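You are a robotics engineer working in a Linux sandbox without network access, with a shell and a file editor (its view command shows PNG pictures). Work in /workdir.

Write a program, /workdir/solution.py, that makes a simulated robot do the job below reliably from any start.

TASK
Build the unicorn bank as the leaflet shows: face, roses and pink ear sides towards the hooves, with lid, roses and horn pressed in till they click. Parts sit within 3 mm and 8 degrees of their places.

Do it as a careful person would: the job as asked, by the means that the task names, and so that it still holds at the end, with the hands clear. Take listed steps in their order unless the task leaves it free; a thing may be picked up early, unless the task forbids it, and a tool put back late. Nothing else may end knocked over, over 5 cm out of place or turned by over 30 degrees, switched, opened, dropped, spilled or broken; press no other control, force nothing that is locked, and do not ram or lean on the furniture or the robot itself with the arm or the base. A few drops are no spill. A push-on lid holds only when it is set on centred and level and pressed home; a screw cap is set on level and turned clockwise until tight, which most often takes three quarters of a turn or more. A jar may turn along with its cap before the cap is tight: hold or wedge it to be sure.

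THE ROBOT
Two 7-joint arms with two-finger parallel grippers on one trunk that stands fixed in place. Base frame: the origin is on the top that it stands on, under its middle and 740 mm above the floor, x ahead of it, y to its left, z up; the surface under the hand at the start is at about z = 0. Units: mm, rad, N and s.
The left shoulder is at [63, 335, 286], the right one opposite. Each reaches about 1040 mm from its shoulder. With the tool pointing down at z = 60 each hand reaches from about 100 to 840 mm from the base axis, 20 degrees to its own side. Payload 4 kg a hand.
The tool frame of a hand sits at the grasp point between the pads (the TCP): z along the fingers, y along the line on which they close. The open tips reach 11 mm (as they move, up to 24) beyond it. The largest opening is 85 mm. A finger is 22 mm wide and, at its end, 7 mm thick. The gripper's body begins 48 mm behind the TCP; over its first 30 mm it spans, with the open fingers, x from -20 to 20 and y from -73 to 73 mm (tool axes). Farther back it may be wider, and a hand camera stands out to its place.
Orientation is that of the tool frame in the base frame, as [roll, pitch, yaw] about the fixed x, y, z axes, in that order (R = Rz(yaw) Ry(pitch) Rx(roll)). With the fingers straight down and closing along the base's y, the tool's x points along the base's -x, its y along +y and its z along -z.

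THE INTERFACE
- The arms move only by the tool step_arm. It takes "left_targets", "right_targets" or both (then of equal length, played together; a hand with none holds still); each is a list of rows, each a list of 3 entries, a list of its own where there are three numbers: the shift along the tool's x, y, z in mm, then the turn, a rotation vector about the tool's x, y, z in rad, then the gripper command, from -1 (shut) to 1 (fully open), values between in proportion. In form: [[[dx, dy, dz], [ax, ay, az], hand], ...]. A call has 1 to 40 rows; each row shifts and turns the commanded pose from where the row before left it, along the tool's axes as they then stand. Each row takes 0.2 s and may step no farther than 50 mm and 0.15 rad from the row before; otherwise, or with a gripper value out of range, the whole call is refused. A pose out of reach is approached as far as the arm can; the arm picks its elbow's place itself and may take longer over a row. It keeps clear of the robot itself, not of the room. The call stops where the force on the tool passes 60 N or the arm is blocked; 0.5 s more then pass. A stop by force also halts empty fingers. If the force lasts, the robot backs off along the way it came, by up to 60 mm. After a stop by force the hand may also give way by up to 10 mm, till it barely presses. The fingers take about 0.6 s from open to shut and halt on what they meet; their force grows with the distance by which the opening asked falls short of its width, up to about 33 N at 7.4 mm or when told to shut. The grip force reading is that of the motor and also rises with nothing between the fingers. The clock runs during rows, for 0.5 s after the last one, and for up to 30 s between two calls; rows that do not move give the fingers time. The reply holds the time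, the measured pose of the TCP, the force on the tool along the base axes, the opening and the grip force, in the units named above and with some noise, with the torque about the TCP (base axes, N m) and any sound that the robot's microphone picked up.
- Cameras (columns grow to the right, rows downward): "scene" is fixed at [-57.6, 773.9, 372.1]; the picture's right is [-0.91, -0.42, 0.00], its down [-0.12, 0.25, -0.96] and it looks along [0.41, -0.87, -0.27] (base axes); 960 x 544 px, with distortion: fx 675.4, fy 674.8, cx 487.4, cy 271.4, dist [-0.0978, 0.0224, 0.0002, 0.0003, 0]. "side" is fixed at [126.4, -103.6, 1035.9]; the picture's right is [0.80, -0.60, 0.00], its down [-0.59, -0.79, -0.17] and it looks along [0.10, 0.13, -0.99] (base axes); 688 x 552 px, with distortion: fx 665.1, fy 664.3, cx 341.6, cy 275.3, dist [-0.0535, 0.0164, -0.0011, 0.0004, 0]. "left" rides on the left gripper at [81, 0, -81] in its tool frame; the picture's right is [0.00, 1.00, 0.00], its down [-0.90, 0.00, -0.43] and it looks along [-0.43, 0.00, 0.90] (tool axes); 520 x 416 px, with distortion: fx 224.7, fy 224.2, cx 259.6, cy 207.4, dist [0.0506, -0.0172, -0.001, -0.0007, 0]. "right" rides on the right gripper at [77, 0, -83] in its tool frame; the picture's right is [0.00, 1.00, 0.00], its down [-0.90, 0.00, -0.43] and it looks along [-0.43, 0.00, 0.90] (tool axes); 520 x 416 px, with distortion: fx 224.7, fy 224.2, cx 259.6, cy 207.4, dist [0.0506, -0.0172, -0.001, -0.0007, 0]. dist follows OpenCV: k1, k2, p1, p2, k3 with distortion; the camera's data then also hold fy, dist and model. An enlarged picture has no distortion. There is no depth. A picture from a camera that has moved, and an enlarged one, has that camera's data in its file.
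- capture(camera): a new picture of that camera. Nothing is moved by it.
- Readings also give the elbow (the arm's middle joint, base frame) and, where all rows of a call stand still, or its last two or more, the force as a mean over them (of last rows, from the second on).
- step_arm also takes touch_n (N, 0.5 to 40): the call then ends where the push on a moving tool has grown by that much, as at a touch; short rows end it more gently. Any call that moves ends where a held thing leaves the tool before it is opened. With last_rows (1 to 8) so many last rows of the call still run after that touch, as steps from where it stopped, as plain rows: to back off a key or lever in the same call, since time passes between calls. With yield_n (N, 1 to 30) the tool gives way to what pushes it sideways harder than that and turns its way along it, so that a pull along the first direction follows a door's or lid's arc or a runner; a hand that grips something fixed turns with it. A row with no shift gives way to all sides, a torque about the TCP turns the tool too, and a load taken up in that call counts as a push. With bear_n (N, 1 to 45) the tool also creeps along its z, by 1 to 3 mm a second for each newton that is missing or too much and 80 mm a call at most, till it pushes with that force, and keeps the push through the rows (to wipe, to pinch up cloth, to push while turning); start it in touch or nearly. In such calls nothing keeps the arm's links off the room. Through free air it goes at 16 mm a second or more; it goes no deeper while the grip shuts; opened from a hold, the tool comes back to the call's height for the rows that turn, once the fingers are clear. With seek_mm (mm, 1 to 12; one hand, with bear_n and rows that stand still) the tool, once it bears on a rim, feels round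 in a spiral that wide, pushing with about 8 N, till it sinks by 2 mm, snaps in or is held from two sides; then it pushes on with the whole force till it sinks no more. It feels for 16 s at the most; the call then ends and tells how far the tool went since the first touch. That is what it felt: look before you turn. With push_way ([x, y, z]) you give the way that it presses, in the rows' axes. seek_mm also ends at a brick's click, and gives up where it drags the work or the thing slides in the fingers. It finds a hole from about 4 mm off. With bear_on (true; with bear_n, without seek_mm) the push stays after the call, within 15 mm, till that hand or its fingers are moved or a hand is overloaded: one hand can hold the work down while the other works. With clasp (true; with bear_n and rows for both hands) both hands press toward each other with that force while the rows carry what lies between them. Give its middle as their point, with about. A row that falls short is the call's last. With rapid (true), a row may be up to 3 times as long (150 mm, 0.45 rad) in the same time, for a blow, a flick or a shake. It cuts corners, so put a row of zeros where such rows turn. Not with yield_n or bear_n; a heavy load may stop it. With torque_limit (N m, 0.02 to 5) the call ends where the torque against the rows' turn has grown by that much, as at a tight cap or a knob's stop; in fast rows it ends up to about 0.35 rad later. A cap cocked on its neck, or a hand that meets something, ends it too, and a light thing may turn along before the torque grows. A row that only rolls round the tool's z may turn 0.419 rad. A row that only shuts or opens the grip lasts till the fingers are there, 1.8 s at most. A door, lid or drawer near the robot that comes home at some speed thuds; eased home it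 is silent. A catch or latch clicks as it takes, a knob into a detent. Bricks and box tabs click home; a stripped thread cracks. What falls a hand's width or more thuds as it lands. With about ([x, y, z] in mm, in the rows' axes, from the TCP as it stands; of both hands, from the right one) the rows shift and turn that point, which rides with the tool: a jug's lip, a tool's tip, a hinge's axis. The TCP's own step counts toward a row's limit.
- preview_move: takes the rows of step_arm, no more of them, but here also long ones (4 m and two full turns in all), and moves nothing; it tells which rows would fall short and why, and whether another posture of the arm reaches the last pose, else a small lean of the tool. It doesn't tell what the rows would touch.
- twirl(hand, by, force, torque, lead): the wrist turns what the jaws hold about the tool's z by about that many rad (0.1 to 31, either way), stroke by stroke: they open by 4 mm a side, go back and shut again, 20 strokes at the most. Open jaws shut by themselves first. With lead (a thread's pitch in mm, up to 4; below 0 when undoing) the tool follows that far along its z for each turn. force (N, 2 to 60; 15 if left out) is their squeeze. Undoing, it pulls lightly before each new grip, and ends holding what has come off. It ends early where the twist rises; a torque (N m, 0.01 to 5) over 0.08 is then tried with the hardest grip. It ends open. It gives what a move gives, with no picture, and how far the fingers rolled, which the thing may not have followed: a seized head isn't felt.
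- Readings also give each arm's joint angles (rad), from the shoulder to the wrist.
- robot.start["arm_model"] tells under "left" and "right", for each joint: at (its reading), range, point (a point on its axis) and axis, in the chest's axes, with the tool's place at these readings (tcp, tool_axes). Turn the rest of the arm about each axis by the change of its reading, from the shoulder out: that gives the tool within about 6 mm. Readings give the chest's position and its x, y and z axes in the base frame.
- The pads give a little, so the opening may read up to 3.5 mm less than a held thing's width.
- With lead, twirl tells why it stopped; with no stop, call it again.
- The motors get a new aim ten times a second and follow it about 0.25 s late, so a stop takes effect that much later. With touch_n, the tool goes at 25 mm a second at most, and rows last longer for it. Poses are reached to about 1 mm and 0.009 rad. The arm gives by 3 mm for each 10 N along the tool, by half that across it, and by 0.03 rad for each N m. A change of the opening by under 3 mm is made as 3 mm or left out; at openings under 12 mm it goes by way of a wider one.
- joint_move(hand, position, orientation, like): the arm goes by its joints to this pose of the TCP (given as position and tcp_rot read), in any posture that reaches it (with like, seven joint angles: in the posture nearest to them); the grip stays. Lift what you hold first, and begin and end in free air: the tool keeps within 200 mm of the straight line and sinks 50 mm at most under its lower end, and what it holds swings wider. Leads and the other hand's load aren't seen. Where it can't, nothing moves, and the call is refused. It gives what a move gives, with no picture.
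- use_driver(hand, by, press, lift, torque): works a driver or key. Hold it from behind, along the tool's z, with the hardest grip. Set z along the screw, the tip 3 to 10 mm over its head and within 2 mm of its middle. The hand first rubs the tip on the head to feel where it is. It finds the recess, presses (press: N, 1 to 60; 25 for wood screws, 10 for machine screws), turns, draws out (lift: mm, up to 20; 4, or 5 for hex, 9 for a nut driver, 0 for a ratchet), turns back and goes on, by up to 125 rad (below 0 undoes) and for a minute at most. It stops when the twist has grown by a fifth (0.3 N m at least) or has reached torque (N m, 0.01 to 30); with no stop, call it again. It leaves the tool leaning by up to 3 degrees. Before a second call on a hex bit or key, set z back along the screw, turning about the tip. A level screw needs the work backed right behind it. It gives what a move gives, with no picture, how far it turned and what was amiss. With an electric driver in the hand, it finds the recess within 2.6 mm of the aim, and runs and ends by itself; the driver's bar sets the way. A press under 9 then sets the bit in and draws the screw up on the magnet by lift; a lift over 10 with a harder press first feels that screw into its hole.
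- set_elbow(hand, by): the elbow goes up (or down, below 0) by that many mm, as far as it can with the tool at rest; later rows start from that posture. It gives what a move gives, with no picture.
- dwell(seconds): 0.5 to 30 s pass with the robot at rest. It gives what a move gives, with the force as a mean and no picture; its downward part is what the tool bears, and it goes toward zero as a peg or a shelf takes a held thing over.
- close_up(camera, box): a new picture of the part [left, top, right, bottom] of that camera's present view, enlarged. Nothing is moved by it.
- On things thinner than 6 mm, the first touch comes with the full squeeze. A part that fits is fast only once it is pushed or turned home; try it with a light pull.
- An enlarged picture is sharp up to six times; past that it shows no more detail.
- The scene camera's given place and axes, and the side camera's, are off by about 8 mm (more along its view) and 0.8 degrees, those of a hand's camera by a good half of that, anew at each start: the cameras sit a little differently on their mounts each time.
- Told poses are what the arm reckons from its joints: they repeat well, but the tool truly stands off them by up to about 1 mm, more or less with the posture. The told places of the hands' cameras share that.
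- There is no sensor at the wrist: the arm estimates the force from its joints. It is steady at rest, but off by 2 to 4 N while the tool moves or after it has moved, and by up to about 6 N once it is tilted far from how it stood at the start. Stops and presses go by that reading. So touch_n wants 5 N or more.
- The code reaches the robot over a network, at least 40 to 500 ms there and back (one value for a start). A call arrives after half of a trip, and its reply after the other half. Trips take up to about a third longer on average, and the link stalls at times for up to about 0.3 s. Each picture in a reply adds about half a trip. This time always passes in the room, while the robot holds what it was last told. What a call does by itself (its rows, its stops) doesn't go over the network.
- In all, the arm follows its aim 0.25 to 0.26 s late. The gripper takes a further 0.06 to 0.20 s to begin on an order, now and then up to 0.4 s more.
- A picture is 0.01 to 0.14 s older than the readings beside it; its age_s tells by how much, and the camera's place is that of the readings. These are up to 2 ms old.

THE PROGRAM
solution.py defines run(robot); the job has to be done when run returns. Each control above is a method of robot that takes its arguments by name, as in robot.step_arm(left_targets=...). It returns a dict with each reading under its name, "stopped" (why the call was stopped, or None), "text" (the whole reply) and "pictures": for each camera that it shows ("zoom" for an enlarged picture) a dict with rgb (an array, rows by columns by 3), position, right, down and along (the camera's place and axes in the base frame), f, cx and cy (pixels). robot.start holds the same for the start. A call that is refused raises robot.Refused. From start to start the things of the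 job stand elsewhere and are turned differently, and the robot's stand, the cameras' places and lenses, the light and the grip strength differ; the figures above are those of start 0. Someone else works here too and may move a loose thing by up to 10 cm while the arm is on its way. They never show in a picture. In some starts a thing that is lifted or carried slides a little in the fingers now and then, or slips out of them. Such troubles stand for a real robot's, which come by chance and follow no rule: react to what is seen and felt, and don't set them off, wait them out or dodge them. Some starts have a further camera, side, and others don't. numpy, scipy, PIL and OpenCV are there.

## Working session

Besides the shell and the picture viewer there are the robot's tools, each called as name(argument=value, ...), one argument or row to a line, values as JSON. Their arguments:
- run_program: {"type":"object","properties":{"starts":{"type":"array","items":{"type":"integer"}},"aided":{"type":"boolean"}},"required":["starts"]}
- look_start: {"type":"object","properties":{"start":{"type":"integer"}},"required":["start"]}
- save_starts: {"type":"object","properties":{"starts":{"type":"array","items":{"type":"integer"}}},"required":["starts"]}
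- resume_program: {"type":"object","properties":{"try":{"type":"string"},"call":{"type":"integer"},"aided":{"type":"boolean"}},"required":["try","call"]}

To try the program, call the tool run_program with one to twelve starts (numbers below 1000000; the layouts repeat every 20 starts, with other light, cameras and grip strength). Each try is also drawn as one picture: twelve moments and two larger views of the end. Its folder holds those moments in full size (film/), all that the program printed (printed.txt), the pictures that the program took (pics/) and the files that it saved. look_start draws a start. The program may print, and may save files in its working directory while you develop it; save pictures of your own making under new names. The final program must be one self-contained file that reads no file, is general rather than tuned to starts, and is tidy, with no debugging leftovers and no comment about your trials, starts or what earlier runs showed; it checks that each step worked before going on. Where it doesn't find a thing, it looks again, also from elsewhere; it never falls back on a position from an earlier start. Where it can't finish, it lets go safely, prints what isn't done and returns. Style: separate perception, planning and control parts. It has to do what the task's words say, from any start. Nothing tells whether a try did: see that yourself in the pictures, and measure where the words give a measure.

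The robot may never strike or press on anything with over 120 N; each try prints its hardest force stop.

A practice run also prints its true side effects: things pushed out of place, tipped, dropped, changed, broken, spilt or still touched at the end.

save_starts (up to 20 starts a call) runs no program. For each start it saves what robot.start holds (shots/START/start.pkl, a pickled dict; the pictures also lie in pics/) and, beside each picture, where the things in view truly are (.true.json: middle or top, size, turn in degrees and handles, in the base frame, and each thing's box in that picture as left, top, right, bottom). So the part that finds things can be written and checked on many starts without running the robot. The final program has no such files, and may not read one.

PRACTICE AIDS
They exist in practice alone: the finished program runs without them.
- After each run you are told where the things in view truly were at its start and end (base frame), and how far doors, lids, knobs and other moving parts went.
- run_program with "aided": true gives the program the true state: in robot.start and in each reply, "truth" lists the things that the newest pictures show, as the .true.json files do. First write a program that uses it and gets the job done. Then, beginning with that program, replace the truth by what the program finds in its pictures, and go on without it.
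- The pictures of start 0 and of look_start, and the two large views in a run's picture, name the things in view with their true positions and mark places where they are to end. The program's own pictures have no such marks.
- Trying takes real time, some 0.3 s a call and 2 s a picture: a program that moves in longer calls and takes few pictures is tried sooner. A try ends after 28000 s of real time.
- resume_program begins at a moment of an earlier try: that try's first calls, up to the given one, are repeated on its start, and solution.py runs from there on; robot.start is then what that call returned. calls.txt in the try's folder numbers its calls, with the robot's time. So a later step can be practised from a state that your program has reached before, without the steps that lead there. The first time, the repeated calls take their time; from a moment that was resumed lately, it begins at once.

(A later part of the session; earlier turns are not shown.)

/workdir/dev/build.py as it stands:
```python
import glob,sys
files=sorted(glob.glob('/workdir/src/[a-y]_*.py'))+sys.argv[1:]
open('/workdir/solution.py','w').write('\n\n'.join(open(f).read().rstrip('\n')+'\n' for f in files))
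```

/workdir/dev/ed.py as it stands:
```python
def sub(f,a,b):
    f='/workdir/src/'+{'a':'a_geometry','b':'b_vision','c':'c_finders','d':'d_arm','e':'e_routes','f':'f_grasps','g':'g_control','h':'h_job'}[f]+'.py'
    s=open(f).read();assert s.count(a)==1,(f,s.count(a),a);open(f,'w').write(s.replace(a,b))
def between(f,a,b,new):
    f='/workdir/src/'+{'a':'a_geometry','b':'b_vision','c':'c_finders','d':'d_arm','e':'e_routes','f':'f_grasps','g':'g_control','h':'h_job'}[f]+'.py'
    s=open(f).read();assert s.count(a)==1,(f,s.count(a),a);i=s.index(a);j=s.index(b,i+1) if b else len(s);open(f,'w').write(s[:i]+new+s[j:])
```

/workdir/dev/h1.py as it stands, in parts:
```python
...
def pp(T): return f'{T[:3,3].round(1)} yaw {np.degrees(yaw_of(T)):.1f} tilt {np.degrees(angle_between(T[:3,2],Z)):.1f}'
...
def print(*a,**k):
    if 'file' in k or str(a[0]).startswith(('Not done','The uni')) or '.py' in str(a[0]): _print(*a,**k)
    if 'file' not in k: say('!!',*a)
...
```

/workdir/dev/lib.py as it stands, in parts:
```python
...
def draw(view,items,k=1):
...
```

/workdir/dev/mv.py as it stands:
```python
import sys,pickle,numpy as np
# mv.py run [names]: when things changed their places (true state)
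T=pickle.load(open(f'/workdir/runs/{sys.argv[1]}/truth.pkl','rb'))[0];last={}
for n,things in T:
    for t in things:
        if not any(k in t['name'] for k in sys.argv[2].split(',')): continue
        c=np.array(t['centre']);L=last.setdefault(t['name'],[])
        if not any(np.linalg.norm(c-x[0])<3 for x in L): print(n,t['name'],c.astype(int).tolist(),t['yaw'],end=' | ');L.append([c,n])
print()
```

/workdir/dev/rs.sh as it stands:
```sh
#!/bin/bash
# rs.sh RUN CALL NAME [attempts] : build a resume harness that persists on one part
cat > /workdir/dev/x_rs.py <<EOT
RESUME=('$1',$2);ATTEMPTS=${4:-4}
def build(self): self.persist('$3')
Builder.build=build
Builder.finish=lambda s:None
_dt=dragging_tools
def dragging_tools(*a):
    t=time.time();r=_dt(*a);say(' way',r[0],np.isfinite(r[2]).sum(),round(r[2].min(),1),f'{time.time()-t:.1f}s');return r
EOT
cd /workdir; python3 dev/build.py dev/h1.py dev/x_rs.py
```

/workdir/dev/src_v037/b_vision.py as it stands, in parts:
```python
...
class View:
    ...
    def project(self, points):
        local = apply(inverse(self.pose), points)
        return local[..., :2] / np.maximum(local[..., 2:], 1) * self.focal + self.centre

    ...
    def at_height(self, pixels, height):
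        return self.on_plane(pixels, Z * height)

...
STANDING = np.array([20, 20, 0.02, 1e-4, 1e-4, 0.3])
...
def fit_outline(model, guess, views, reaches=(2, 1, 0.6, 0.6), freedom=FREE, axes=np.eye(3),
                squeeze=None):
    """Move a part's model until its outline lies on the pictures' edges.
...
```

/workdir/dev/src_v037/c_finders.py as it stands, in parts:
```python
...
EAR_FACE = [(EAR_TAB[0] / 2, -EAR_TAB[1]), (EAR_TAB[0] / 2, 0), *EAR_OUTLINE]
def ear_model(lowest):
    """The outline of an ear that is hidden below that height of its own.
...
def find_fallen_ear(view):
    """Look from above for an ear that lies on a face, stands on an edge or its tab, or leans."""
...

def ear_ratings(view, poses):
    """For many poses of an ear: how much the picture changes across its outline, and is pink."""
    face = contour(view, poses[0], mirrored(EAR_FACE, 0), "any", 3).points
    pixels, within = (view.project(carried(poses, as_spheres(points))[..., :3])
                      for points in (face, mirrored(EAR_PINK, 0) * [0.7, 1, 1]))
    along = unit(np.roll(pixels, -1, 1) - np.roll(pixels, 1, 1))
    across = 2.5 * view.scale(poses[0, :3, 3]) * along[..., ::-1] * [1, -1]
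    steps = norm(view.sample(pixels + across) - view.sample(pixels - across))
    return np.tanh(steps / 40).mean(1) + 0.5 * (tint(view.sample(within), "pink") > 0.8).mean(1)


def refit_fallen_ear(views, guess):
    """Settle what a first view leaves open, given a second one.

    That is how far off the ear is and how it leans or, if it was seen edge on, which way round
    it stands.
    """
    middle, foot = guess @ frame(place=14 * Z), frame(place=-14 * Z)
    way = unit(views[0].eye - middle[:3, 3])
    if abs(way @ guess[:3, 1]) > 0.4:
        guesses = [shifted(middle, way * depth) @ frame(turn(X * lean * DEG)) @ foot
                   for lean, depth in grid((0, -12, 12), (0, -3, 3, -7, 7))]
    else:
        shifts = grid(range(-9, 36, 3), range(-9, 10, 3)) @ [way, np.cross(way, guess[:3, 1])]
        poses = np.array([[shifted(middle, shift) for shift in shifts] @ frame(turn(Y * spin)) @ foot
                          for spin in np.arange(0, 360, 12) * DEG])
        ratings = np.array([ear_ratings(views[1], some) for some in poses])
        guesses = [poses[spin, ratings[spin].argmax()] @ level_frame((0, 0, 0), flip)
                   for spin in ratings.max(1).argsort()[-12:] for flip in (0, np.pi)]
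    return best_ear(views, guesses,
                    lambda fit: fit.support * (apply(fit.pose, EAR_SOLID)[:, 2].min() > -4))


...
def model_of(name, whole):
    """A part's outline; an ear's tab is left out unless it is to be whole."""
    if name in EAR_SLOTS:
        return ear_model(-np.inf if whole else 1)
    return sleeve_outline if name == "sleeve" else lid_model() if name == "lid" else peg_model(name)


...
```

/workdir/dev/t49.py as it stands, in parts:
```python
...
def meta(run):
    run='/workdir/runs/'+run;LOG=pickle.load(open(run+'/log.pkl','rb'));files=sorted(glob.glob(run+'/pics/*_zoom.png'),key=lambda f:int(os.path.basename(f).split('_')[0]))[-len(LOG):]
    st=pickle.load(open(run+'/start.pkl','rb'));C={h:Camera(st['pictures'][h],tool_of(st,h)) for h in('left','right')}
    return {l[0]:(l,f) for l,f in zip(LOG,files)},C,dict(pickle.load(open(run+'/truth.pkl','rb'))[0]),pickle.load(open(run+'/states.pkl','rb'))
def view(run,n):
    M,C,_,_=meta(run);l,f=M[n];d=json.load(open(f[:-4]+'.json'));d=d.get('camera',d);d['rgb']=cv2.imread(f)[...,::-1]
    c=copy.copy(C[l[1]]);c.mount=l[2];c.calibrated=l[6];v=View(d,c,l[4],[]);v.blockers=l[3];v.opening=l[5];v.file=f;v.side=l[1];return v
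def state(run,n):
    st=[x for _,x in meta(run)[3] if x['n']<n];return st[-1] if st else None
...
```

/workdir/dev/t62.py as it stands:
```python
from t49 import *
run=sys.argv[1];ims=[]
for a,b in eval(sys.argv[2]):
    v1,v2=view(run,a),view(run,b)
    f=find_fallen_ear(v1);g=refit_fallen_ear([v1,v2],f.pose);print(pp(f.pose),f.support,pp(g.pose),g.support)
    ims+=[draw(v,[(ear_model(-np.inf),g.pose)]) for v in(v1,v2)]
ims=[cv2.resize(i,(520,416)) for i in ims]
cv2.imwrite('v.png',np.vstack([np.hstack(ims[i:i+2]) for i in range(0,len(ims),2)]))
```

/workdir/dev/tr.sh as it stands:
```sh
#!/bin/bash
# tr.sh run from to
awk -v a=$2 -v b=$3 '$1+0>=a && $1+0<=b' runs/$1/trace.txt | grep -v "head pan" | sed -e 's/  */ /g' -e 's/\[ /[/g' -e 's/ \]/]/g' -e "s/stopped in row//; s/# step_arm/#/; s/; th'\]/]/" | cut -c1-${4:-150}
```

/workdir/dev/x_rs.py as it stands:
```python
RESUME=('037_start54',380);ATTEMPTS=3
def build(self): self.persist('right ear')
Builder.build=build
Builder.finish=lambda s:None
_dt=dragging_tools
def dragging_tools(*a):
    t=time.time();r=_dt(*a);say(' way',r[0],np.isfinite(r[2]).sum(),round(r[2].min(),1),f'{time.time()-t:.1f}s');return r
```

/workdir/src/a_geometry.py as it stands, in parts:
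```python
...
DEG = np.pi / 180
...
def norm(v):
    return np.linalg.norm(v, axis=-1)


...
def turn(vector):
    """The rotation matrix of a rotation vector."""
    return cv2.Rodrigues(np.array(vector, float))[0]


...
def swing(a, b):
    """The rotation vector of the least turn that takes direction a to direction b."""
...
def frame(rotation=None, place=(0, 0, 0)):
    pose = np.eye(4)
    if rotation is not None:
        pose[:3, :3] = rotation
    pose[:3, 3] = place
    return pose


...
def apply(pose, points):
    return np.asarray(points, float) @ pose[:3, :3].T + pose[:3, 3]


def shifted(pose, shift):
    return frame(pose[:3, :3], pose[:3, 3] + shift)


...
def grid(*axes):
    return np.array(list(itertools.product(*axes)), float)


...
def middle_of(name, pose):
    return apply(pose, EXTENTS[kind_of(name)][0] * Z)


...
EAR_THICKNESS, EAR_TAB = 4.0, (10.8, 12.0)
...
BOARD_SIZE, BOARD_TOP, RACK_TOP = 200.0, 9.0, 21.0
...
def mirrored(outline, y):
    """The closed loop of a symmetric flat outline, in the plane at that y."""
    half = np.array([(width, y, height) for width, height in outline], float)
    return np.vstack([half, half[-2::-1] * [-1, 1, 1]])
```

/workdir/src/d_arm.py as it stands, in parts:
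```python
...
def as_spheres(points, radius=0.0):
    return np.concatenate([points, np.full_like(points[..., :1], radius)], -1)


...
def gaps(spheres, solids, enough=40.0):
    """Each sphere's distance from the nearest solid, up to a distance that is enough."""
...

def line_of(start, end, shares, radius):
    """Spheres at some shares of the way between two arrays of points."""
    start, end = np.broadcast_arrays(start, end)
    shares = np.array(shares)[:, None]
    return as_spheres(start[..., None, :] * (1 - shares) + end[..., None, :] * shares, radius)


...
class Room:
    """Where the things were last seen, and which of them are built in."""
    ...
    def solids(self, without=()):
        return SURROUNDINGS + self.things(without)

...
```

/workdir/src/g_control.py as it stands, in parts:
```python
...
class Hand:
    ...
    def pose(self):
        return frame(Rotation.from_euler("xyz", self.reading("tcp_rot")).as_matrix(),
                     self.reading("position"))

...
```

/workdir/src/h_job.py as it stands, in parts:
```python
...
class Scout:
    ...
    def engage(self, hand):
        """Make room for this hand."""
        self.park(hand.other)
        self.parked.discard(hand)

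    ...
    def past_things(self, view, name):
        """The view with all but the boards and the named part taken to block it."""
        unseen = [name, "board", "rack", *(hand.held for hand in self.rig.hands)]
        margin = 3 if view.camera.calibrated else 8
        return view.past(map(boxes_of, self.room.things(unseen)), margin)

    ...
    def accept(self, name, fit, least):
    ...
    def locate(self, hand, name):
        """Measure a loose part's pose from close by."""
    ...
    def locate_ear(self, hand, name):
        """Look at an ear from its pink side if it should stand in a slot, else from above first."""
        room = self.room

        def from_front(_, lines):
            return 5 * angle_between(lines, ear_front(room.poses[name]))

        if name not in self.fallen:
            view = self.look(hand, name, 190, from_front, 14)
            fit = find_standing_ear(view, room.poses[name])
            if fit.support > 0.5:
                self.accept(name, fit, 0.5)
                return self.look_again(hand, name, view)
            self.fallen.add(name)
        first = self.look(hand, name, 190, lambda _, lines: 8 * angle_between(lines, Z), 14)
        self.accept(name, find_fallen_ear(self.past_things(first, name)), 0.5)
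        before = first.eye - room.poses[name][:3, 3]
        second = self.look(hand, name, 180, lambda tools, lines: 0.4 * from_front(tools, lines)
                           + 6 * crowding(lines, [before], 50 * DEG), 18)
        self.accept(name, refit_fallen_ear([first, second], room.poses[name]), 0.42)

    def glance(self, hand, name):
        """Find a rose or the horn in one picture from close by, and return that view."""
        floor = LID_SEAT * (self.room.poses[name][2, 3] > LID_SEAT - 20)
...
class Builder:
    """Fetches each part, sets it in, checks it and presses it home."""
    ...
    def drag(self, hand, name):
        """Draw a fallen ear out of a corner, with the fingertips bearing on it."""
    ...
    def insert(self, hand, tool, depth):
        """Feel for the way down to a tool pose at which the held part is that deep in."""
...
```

View /workdir/dev/v.png

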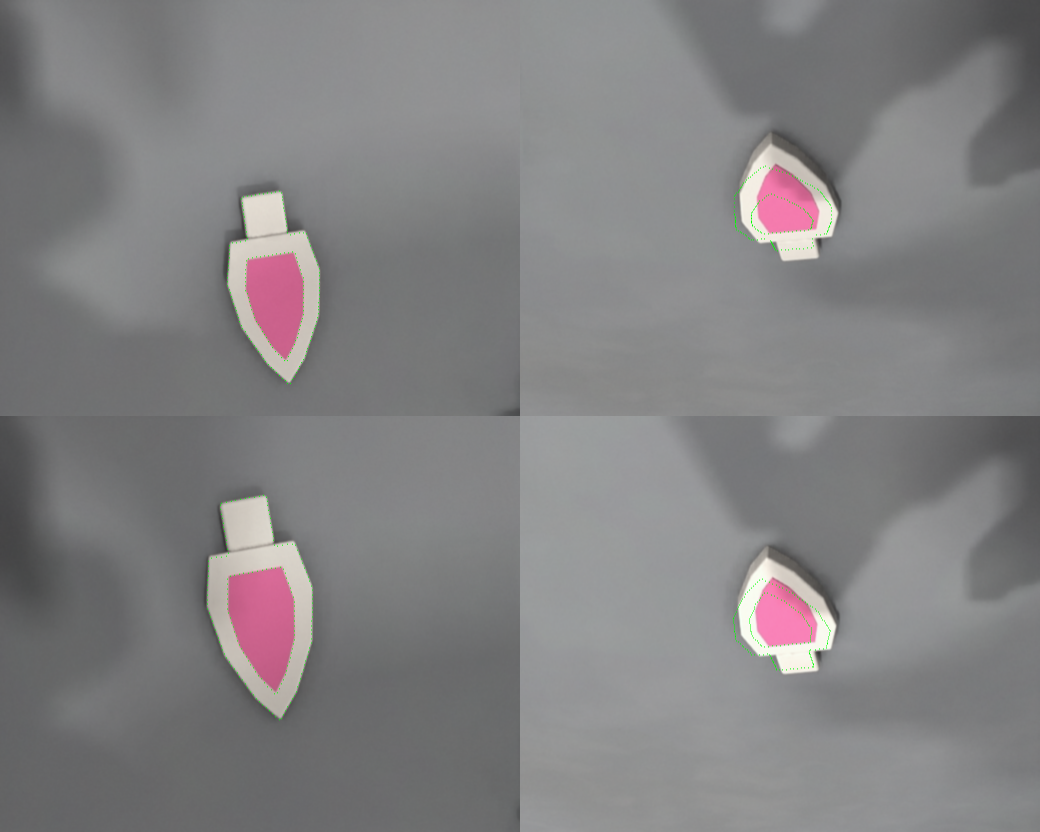

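```bash
cd /workdir && python3 - <<'EOF'
import sys; sys.path.insert(0,'dev')
from ed import *
sub('c','''        guesses = [shifted(middle, way * depth) @ frame(turn(X * lean * DEG)) @ foot
                   for lean, depth in grid((0, -12, 12), (0, -3, 3, -7, 7))]
''','''        flat = turn(swing(guess[:3, 1], Z * np.sign(guess[2, 1]))) @ guess[:3, :3]
        guesses = [frame(flat, views[0].at_height(views[0].project(middle[:3, 3]), height)) @ foot
                   for height in np.array([0, BOARD_TOP, RACK_TOP - 2]) + EAR_THICKNESS / 2]
        guesses += [shifted(middle, way * depth) @ frame(turn(X * lean * DEG)) @ foot
                    for lean, depth in grid((0, -12, 12, -24, 24), (0, -3, 3, -7, 7))]
''')
EOF
cd dev && python3 t62.py 040_start54 "[(434,436),(492,494),(384,386),(409,411)]"; grep -n "fit right ear" ../runs/037_start54/trace.txt | sed -n 8,24p | cut -c1-130; sed -n 1,3p ../runs/040_start54/calls.txt | cut -c1-100;  awk 'NR>=378 && NR<=386' ../runs/037_start54/calls.txt | cut -c1-100; grep -c refused ../runs/037_start54/trace.txt
```

```text
[ 448.5  -459.63    4.46] yaw 2.4 tilt 92.3 0.8795800490547232 [ 448.69 -459.08    2.08] yaw -6.3 tilt 75.0 0.47757255936675463
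[ 449.28 -470.93    3.13] yaw -0.1 tilt 81.2 0.9203270185210097 [ 449.29 -471.      2.74] yaw -0.5 tilt 82.4 0.4973958333333333
[ 311.79 -260.56    8.71] yaw -45.6 tilt 76.6 0.9300061760707781 [ 311.99 -259.52   12.54] yaw -52.0 tilt 90.8 0.592741935483871
[ 449.05 -398.08    3.46] yaw 178.8 tilt 80.5 0.9469167643630572 [ 448.97 -398.83    2.02] yaw -179.0 tilt 91.1 0.7096774193548387
149: 297  fit right ear [ 288.9 -250.8   10.3] yaw -169.1 tilt 80.4  0.94 [-0.1 -0.2 -1.6]
153: 310  fit right ear [ 288.4 -251.3   10.3] yaw -163.3 tilt 74.9  0.93 [-0.1  0.5 -2.9]
154: 312  fit right ear [ 288.5 -251.3   10. ] yaw -169.0 tilt 76.5  0.6 [-0.3  0.4 -2.2]
206: 378  fit right ear [ 288.1 -251.4   10.5] yaw -162.6 tilt 77.7  0.93 [ 0.1  0.3 -2.4]
207: 380  fit right ear [ 288.5 -252.3   11.4] yaw -163.5 tilt 90.6  0.75 [ 0.3  1.  -0.2]
220: 403  fit right ear [ 287.9 -246.4   10.4] yaw -163.5 tilt 79.8  0.94 [-0.  -0.3 -1.8]
224: 416  fit right ear [ 286.9 -247.2   11.9] yaw -158.5 tilt 80.1  0.95 [ 0.6  0.4 -3.2]
225: 418  fit right ear [ 287.1 -247.7   12. ] yaw -158.0 tilt 90.9  0.75 [ 0.7  0.8 -0.8]
236: 439  fit right ear [0. 0. 0.] yaw 0.0 tilt 0.0  0.0 [333.  -87.   -9.8]
239: 443  fit right ear [ 287.8 -243.1   11.5] yaw -161.9 tilt 78.9  0.94 [ 0.1 -0.5 -3.2]
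243: 455  fit right ear [ 287.1 -243.6   11.5] yaw -157.4 tilt 80.0  0.93 [ 0.4 -0.1 -2.9]
244: 457  fit right ear [ 287.4 -244.8   12. ] yaw -158.1 tilt 91.2  0.68 [ 0.4  0.9 -0.8]
259: 481  fit right ear [ 252.3 -178.2   22.3] yaw -95.8 tilt 81.4  0.9 [ 0.3  0.4 -1.4]
264: 495  fit right ear [ 252.3 -178.7   23.4] yaw -89.5 tilt 77.5  0.83 [ 0.2  0.3 -3.4]
265: 497  fit right ear [ 252.2 -178.9   21.8] yaw -92.3 tilt 89.0  0.59 [0.5 0.6 0.9]
276: 521  fit right ear [215.5 -82.3   3.8] yaw -146.0 tilt 80.6  0.94 [ 0.2  0.1 -4. ]
277: 523  fit right ear [215.7 -82.7   2.2] yaw -144.0 tilt 90.3  0.74 [ 0.1  0.4 -0.2]
1 1.0 s step_arm
2 1.9 s step_arm
3 4.0 s joint_move
378 911.1 s close_up
379 921.5 s joint_move
380 921.6 s close_up
381 924.4 s step_arm
382 926.2 s joint_move
383 926.3 s close_up
384 928.4 s step_arm
385 929.5 s step_arm
386 932.4 s step_arm
0
```

```bash
cd /workdir/dev && cat > t63.py <<'EOF'
from t49 import *
run='040_start54';v1,v2=view(run,492),view(run,494)
print(meta(run)[2][494])
guess=find_fallen_ear(v1).pose
middle, foot = guess @ frame(place=14 * Z), frame(place=-14 * Z)
flat = turn(swing(guess[:3, 1], Z * np.sign(guess[2, 1]))) @ guess[:3, :3]
g=frame(flat, v1.at_height(v1.project(middle[:3, 3]), 2)) @ foot
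print(g, v1.eye, v2.eye)
ims=[draw(v,[(ear_model(-np.inf),g)]) for v in(v1,v2)]
f=fit_outline(ear_model(-np.inf),g,[v1,v2],(4,3,2),np.array([5,5,5,.15,.15,.15]));print(pp(f.pose),f.support)
f=fit_outline(ear_model(-np.inf),f.pose,[v1,v2],(2.5, 1.8, 1.2, 0.8, 0.6),np.array([5,5,5,.15,.15,.15]));print(pp(f.pose),f.support)
cv2.imwrite('v.png',np.hstack(ims))
EOF
python3 t63.py | cut -c1-400
```

```text
[{'name': 'bank cup', 'centre': [361.0, -35.0, 45.0], 'size': [108.0, 124.0, 90.0], 'yaw': -91.0, 'tilt': 0, 'foot_top_z': [0.0, 90.0]}, {'name': 'face sleeve', 'centre': [369.0, -35.0, 47.0], 'size': [98.0, 98.0, 85.0], 'yaw': -91.0, 'tilt': 0, 'foot_top_z': [4.0, 89.0]}, {'name': 'foam ear', 'centre': [332.0, -88.0, 4.0], 'size': [25.0, 4.0, 51.0], 'yaw': -98.0, 'tilt': 87, 'foot_top_z': [-1.0, 
[[   1.       0.       0.009  449.231]
 [  -0.009   -0.       1.    -471.349]
 [  -0.      -1.       0.       2.   ]
 [   0.       0.       0.       1.   ]] [ 452.652 -442.239  196.42 ] [ 476.188 -309.45   105.145]
[ 449.1  -471.53    1.83] yaw 8.9 tilt 89.5 0.2838541666666667
[ 449.09 -471.47    2.31] yaw 5.8 tilt 91.1 0.4114583333333333
```

View /workdir/dev/v.png

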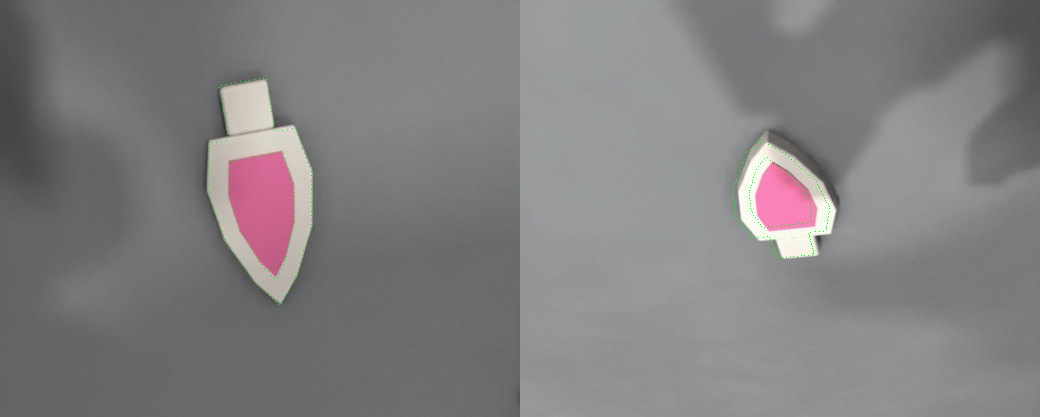

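```bash
cd /workdir && python3 - <<'EOF'
import sys; sys.path.insert(0,'dev')
from ed import *
between('c','        flat = turn(swing(guess[:3, 1]','    else:','''        guesses = [laid_flat(views[0], guess, floor) for floor in (0, BOARD_TOP, RACK_TOP - 2)]
        guesses += [shifted(middle, way * depth) @ frame(turn(X * lean * DEG)) @ foot
                    for lean, depth in grid((0, -12, 12), (0, -3, 3, -7, 7))]
''')
sub('c','''def ear_ratings(view, poses):''','''def laid_flat(view, pose, floor):
    """The pose at which an ear would look about the same if it lay flat on a floor."""
    middle = view.at_height(view.project(middle_of("ear", pose)), floor + EAR_THICKNESS / 2)
    rotation = turn(swing(pose[:3, 1], Z * np.sign(pose[2, 1]))) @ pose[:3, :3]
    return frame(rotation, middle) @ frame(place=-14 * Z)


def ear_ratings(view, poses):''')
sub('h','''        self.accept(name, find_fallen_ear(self.past_things(first, name)), 0.5)
        before = first.eye - room.poses[name][:3, 3]
''','''        self.accept(name, find_fallen_ear(self.past_things(first, name)), 0.5)
        for floor in (0, BOARD_TOP) if abs(room.poses[name][2, 1]) > 0.9 else ():
            flat = fit_outline(model_of(name, True), laid_flat(first, room.poses[name], floor),
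                               [first], freedom=STANDING)
            if flat.support > 0.6 and lies_free(flat.pose, floor, room.solids([name])):
                return self.accept(name, flat, 0)
        before = first.eye - room.poses[name][:3, 3]
''')
sub('d','''def line_of(start''','''def lies_free(ear, floor, solids):
    """Whether an ear at that pose has a floor all under it, and nothing to lean on."""
    outline = apply(ear, mirrored(EAR_FACE, 0)) * [1, 1, 0]
    under, over = (gaps(as_spheres(outline + Z * (floor + rise)), solids) for rise in (-1, 5))
    return under.max() < 0 and over.min() > 4.5


def line_of(start''')
EOF
cat > dev/t64.py <<'EOF'
from t49 import *
import re
for run in sorted(glob.glob('/workdir/runs/037_start*'))+['/workdir/runs/040_start54']:
    run=os.path.basename(run);out=[]
    L=[l for l in open(f'/workdir/runs/{run}/trace.txt') if re.search(r'fit (left|right) ear',l)]
    for l,l2 in zip(L,L[1:]):
        n,n2=int(l.split()[0]),int(l2.split()[0]);name=' '.join(l.split()[2:4])
        if n2-n>3 or n not in meta(run)[0] or 'tilt 0.' in l: continue
        st=state(run,n);room=Room();room.poses=dict(st['poses']);room.built=st['built'];v=view(run,n)
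        f=find_fallen_ear(v);T=[t for t in meta(run)[2].get(n,[]) if 'foam ear' in t['name']]
        if f.support<.5 or not T: continue
        t=min(T,key=lambda t:norm(np.array(t['centre'])-middle_of('ear',f.pose)));r='two'
        for floor in (0,BOARD_TOP) if abs(f.pose[2,1])>.9 else ():
            g=fit_outline(model_of(name,True),laid_flat(v,f.pose,floor),[v],freedom=STANDING)
            if lies_free(g.pose,floor,room.solids([name])): r=f'F{g.support:.2f}:{norm(np.array(t["centre"])-apply(g.pose,13.75*Z)):.1f}'
        out.append(f'{r}/z{t["centre"][2]:.0f}t{t["tilt"]}')
    print(run[-2:],' '.join(out),flush=True)
EOF
cd dev && timeout 550 python3 t64.py
```

```text
41 two/z8t97 two/z2t90 F0.74:0.5/z2t90 F0.76:0.4/z2t90 two/z11t90 F0.69:0.8/z2t90 F0.73:0.2/z2t90
42 two/z11t90 F0.71:0.5/z2t90 F0.68:0.3/z2t90 F0.66:0.5/z2t90 F0.65:0.2/z2t90 F0.63:0.5/z2t90 F0.56:0.8/z2t90 F0.65:0.4/z2t90 F0.72:0.5/z2t90 F0.73:0.7/z2t90 F0.70:0.4/z2t90 F0.74:0.4/z2t90 F0.76:0.4/z2t90 two/z16t102 two/z21t99 two/z17t104 F0.75:0.9/z2t90 F0.77:0.5/z2t90
43 two/z11t90 F0.69:0.2/z2t90 F0.67:0.9/z2t90 F0.71:0.3/z2t90 F0.73:0.3/z2t90 F0.71:1.0/z2t90 F0.68:0.6/z2t90 F0.73:1.2/z2t90 F0.75:0.6/z2t90 F0.71:0.5/z2t90 F0.68:0.2/z2t90 F0.68:0.5/z2t90 F0.76:0.1/z2t90 F0.76:0.6/z2t90 F0.73:0.4/z2t90 F0.74:0.7/z2t90 F0.71:0.2/z2t90 F0.81:0.3/z2t90 two/z20t90 F0.46:20.1/z22t97 F0.00:34.1/z36t97 F0.23:28.2/z30t109 F0.18:28.0/z30t110 two/z30t110 two/z29t109 two/z29t109 two/z28t108 F0.75:0.3/z2t90 F0.70:0.5/z2t90
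47 two/z4t90 two/z2t90 two/z2t90 two/z2t90 two/z2t90 two/z2t90 two/z11t90 F0.74:1.4/z2t90 F0.78:1.5/z2t90 two/z2t90 two/z2t90 F0.72:0.2/z2t90
48 two/z11t90 F0.74:0.5/z2t90 F0.73:0.7/z2t90 F0.73:1.0/z2t90 F0.68:0.4/z2t90 two/z15t99 F0.77:1.4/z2t90 F0.77:1.4/z2t90 F0.71:0.2/z2t90 F0.74:0.7/z2t90
49 two/z15t123 two/z15t123 two/z15t123 two/z11t90 F0.76:0.3/z11t90 two/z11t90 F0.77:0.6/z2t90 two/z9t75 F0.72:0.7/z2t90 F0.66:0.4/z2t90
51 two/z11t90 F0.62:1.3/z2t90 two/z8t104 F0.73:0.5/z2t90 F0.74:0.9/z2t90
54 two/z4t87 two/z4t87 two/z4t87 two/z4t87 two/z4t87 two/z4t87 two/z8t85 two/z2t90 F0.72:0.1/z11t90 two/z4t87 two/z4t87 two/z4t87 two/z4t87 two/z4t87 two/z4t87 two/z4t87 F0.71:0.3/z11t90 two/z11t90 two/z11t90 two/z23t90 F0.69:0.2/z2t90 F0.67:0.2/z2t90
54 F0.75:0.5/z11t90 F0.71:1.0/z2t90 F0.78:1.0/z2t90 F0.70:1.8/z2t90
```

```bash
cd /workdir && sed -i 's/flat.support > 0.6 and/flat.support > 0.55 and/' src/h_job.py && grep -n "30[0-9] pick\|34[0-9] pick\|60[0-9] pick" runs/037_start49/trace.txt runs/037_start47/trace.txt runs/037_start42/trace.txt; dev/rs.sh 037_start49 308 'right ear' 3
```

```text
runs/037_start49/trace.txt:134: 308 pick right right ear [1404s]
runs/037_start47/trace.txt:172: 340 pick left left ear [1669s]
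runs/037_start42/trace.txt:153: 344 pick left left ear [1536s]
runs/037_start42/trace.txt:282: 600 pick right left ear [2641s]
```

resume_program(
  try="037_start49",
  call=308,
  aided=true,
)

```text
start 49: the program ran to its end; ended at 811 s after 79 calls; force stops 0; side effects: none; picture: runs/041_start49/film.png
truly, at the start (base frame, mm): bank cup middle [356.0, 21.0, 45.0], turned -91.0 degrees; face sleeve middle [444.0, 366.0, 48.0], turned -46.0 degrees; foam ear middle [338.0, -111.0, 35.0], turned -85.0 degrees; foam ear middle [343.0, -166.0, 35.0], turned -85.0 degrees; maned bank lid middle [372.0, 200.0, 28.0], turned -56.0 degrees; peg rose middle [460.0, -136.0, 10.0], turned -85.0 degrees; peg rose middle [187.0, -151.0, 10.0], turned 16.0 degrees; peg rose middle [197.0, -271.0, 10.0], turned -6.0 degrees; peg horn middle [155.0, -78.0, 8.0], turned -153.0 degrees; leaflet middle [614.0, 21.0, 133.0], turned -93.0 degrees; bank second parts board middle [303.0, -169.0, 11.0], turned -85.0 degrees; bank first parts board middle [322.0, 277.0, 5.0], turned -117.0 degrees
truly, at the end (base frame, mm): bank cup middle [357.0, 17.0, 45.0], turned -91.0 degrees; face sleeve middle [365.0, 16.0, 47.0], turned -92.0 degrees; foam ear middle [375.0, 45.0, 108.0], turned -91.0 degrees; foam ear middle [373.0, -13.0, 108.0], turned -92.0 degrees; maned bank lid middle [365.0, 16.0, 99.0], turned -92.0 degrees; peg rose middle [460.0, -136.0, 10.0], turned -85.0 degrees; peg rose middle [187.0, -151.0, 10.0], turned 16.0 degrees; peg rose middle [197.0, -271.0, 10.0], turned -6.0 degrees; peg horn middle [155.0, -78.0, 8.0], turned -153.0 degrees; bank second parts board middle [303.0, -170.0, 11.0], turned -86.0 degrees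; leaflet middle [614.0, 21.0, 133.0], turned -93.0 degrees; bank first parts board middle [322.0, 277.0, 5.0], turned -117.0 degrees
```

```bash
cd /workdir && dev/tr.sh 041_start49 0 999 | grep -v "fit pink\|fit horn\|fit blue\|fit yellow\|confirm\|TOUCH\|grasps None" | cut -c1-130; python3 dev/mv.py 041_start49 board | cut -c1-600
```

```text
 308 advance right right ear [1220s]
 310 fit right ear [358.3 -87.7 17.5] yaw -31.3 tilt 77.5 0.88 [1. 0.4 -4.4]
 312 fit right ear [358.6 -87.9 13.3] yaw -23.6 tilt 81.6 0.6 [0.7 0.8 0.7]
 312 shifting_grasps (2, 3.4, 32) 0.0s
 312 pick right right ear [1262s]
 314 grasp [0. 2.97 1.41] point [-0. -0.97 -0.26] cam [-0. 0.26 -0.97] tilt 8
 320 leave right open 22.1 13.1 tips 12.4 [-0.2 -2. 0.5]
 322 lay_down right [1292s]
 327 leave right open 31.6 0.0 tips 4.0 [-0.2 -0.1 1.3]
 331 fit right ear [449.2 -364. 3.4] yaw 178.4 tilt 80.5 0.94 [0.5 -0.5 -3.7]
 331 fit right ear [449.2 -364.2 2.] yaw 178.9 tilt 90.0 0.74 [0.6 -0.6 0.]
 331 shifting_grasps (3, 2.7, 32) 0.0s
 331 pick right right ear [1341s]
 332 grasp [-0. 9.59 6.61] point [-0. -0.5 -0.87] cam [-0. 0.87 -0.5] tilt 60
 340 leave right open 21.1 14.1 tips 10.0 [0.5 1. 1.]
 342 lay_down right [1371s]
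 342 refused joint_move was refused: it found no way there; nothing moved
 348 leave right open 31.6 0.1 tips 19.8 [1.7 0.7 2.2]
 352 fit right ear [450. -355.4 5.3] yaw 5.0 tilt 93.2 0.88 [0.1 0.7 -2.6]
 352 fit right ear [450.1 -355.3 2.] yaw 0.4 tilt 90.0 0.77 [0. 0.5 -0.]
 352 building_grasps (4, 3.7, 32) 0.1s
 352 pick right right ear [1429s]
 353 grasp [0. -9.59 6.61] point [0. 0.5 -0.87] cam [0. -0.87 -0.5] tilt 60
 361 leave right open 21.1 14.5 tips 10.1 [0.8 0.3 0.5]
 363 set_in right right ear [1458s]
 364 held right ear [0.08 -0.53 0.09] [-0.4 -0.3 0.2] op 21.1 sh 0.88 0.74
 364 refused joint_move was refused: it found no way there; nothing moved
 369 fit lid [364.9 16.5 93.5] yaw -92.0 tilt 0.1 0.98 [0.1 0.5 -0.1]
 370 held right ear [0.01 -0.08 0.03] [0.2 -0.3 -0.2] op 21.1 sh 0.92 0.71
 374 sounded -0.5
 374 insert slant 29 true-est part [-2.5 0.9 51.6] bank [0.1 0.5 -0.1]
 378 peck True depth 10.0 off [0.3 -0.2 -0.6] open 21.1
 380 leave right open 26.4 0.0 tips 101.6 [0.5 0.1 -0.5]
 382 check right ['right ear'] [1531s]
 385 fit lid [364.8 16.6 93.5] yaw -92.0 tilt 0.1 0.91 [0.2 0.4 -0.1]
 385 seated right ear (array([-0.01, -0.17, 0.25]), array([0.3 , 0.01, -0.04]))
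 385 end [1535s]
310 bank second parts board [303, -169, 11] -86.0 | 310 bank first parts board [322, 277, 5] -117.0 | 
```

```bash
cd /workdir && grep -n "172 pick" runs/037_start43/trace.txt; dev/rs.sh 037_start43 172 'left ear' 3; cat > dev/x17.py <<'EOF'
def build(self):
    h=self.rig.hands[1];name='left ear';self.scout.engage(h)
    for i in range(3):
        self.scout.locate(h,name);self.drag(h,name)
    self.scout.locate(h,name)
Builder.build=build
EOF
python3 dev/build.py dev/h1.py dev/x_rs.py dev/x17.py
```

```text
79: 172 pick left left ear [761s]
```

resume_program(
  try="037_start43",
  call=172,
  aided=true,
)

```text
start 43: the program ran to its end; ended at 439 s after 44 calls; force stops 0; side effects: none; picture: runs/042_start43/film.png
truly, at the start (base frame, mm): bank cup middle [334.0, 164.0, 45.0], turned -103.0 degrees; face sleeve middle [409.0, 302.0, 49.0], turned 168.0 degrees; foam ear middle [367.0, 5.0, 35.0], turned -92.0 degrees; foam ear middle [365.0, -50.0, 35.0], turned -92.0 degrees; maned bank lid middle [413.0, 462.0, 28.0], turned 43.0 degrees; peg rose middle [229.0, -69.0, 19.0], turned 6.0 degrees; peg rose middle [449.0, 200.0, 10.0], turned 58.0 degrees; peg rose middle [260.0, -130.0, 19.0], turned 68.0 degrees; peg horn middle [421.0, -53.0, 17.0], turned -87.0 degrees; bank second parts board middle [325.0, -48.0, 11.0], turned -92.0 degrees; bank first parts board middle [330.0, 390.0, 5.0], turned -95.0 degrees; leaflet middle [618.0, 178.0, 133.0], turned -89.0 degrees
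truly, at the end (base frame, mm): bank cup middle [335.0, 164.0, 45.0], turned -103.0 degrees; face sleeve middle [343.0, 162.0, 47.0], turned -103.0 degrees; foam ear middle [340.0, 48.0, 11.0], turned -3.0 degrees; foam ear middle [365.0, -49.0, 35.0], turned -92.0 degrees; maned bank lid middle [343.0, 162.0, 99.0], turned -103.0 degrees; peg rose middle [229.0, -69.0, 19.0], turned 6.0 degrees; peg rose middle [449.0, 200.0, 10.0], turned 58.0 degrees; peg rose middle [260.0, -129.0, 19.0], turned 68.0 degrees; peg horn middle [422.0, -53.0, 17.0], turned -50.0 degrees; bank second parts board middle [325.0, -48.0, 11.0], turned -92.0 degrees; leaflet middle [618.0, 178.0, 133.0], turned -89.0 degrees; bank first parts board middle [330.0, 390.0, 5.0], turned -95.0 degrees
```

```bash
cd /workdir && dev/tr.sh 042_start43 0 999 | grep -v "fit pink\|fit horn\|fit blue\|fit yellow\|confirm\|TOUCH\|grasps None" | cut -c1-130; python3 dev/mv.py 042_start43 board | cut -c1-600
```

```text
 177 fit left ear [348.8 34.6 11.3] yaw -4.0 tilt 80.5 0.94 [-0.3 0.9 -2.5]
 179 fit left ear [348.8 34.6 10.3] yaw -0.2 tilt 89.8 0.77 [-0.2 1.1 0.7]
 179 drag right left ear [599s]
 179 way [-12.5 21.65 0.] 95 1.4 0.2s
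 181 grasp [0.16 4. 14.01] point [-0.04 -1. -0.] cam [0.46 -0.02 -0.89] tilt 0
 186 leave right open 0.0 34.3 tips 12.7 [2. -1.2 6.]
 190 fit left ear [337.1 53.4 11.3] yaw -3.7 tilt 79.1 0.93 [0.4 0.1 -2.9]
 192 fit left ear [337.1 53.5 10.9] yaw -0.8 tilt 90.3 0.79 [0.5 0.2 0.2]
 192 drag right left ear [648s]
 192 way [-23.49 8.55 0.] 111 1.3 0.2s
 193 grasp [0.11 4. 13.98] point [-0.03 -1. 0.01] cam [-0.04 -0. -1.] tilt 0
 198 leave right open 0.0 33.8 tips 12.3 [6. 0.7 7.6]
 202 fit left ear [315.7 61.3 11.6] yaw -4.7 tilt 79.6 0.95 [-0.2 0.2 -3.1]
 204 fit left ear [315.7 61.3 10.5] yaw -0.8 tilt 90.0 0.78 [-0.1 0.5 0.5]
 204 drag right left ear [691s]
 204 way [25. 0. 0.] 105 1.3 0.2s
 205 grasp [0.13 4. 14.] point [-0.03 -1. -0.] cam [-0.54 0.02 -0.84] tilt 0
 210 leave right open 0.0 33.5 tips 12.1 [-1.3 1.5 8.]
 214 fit left ear [340.5 61.1 11.6] yaw -3.5 tilt 79.5 0.95 [0. 0.4 -3.1]
 216 fit left ear [340.5 61.2 11.2] yaw -1.0 tilt 90.4 0.75 [0.1 0.5 -0.1]
 216 end [731s]
177 bank second parts board [325, -48, 11] -92.0 | 177 bank first parts board [330, 390, 5] -95.0 | 
```

```bash
cd /workdir && python3 dev/build.py dev/h1.py && cat dev/st.sh
```

```text
#!/bin/bash
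# st.sh run from to [width]: key lines, repeated ones dropped
awk -v a=${2:-0} -v b=${3:-9999} '$1+0>=a && $1+0<=b' runs/$1/trace.txt | grep "insert\|peck\|!!\|held\|stopped\|lay_down\|grasps\|heard\|grasp \|refused" | grep -v "TOUCH\|as much\|force on the tool\|the fo'\|heard: snap'" | sed -e 's/  */ /g' -e 's/\[ /[/g' -e 's/ \]/]/g' -e 's/depth [0-9.]* //; s/peck False off/x/; s/; the commanded pose.*//; s/ cam \[[^]]*\]//' | awk '{if($2=="x"){printf "%s%s%s ",$3,","$4,","$5; p=1} else {if(p)print ""; p=0; print}}' | cut -c1-${4:-130}
```

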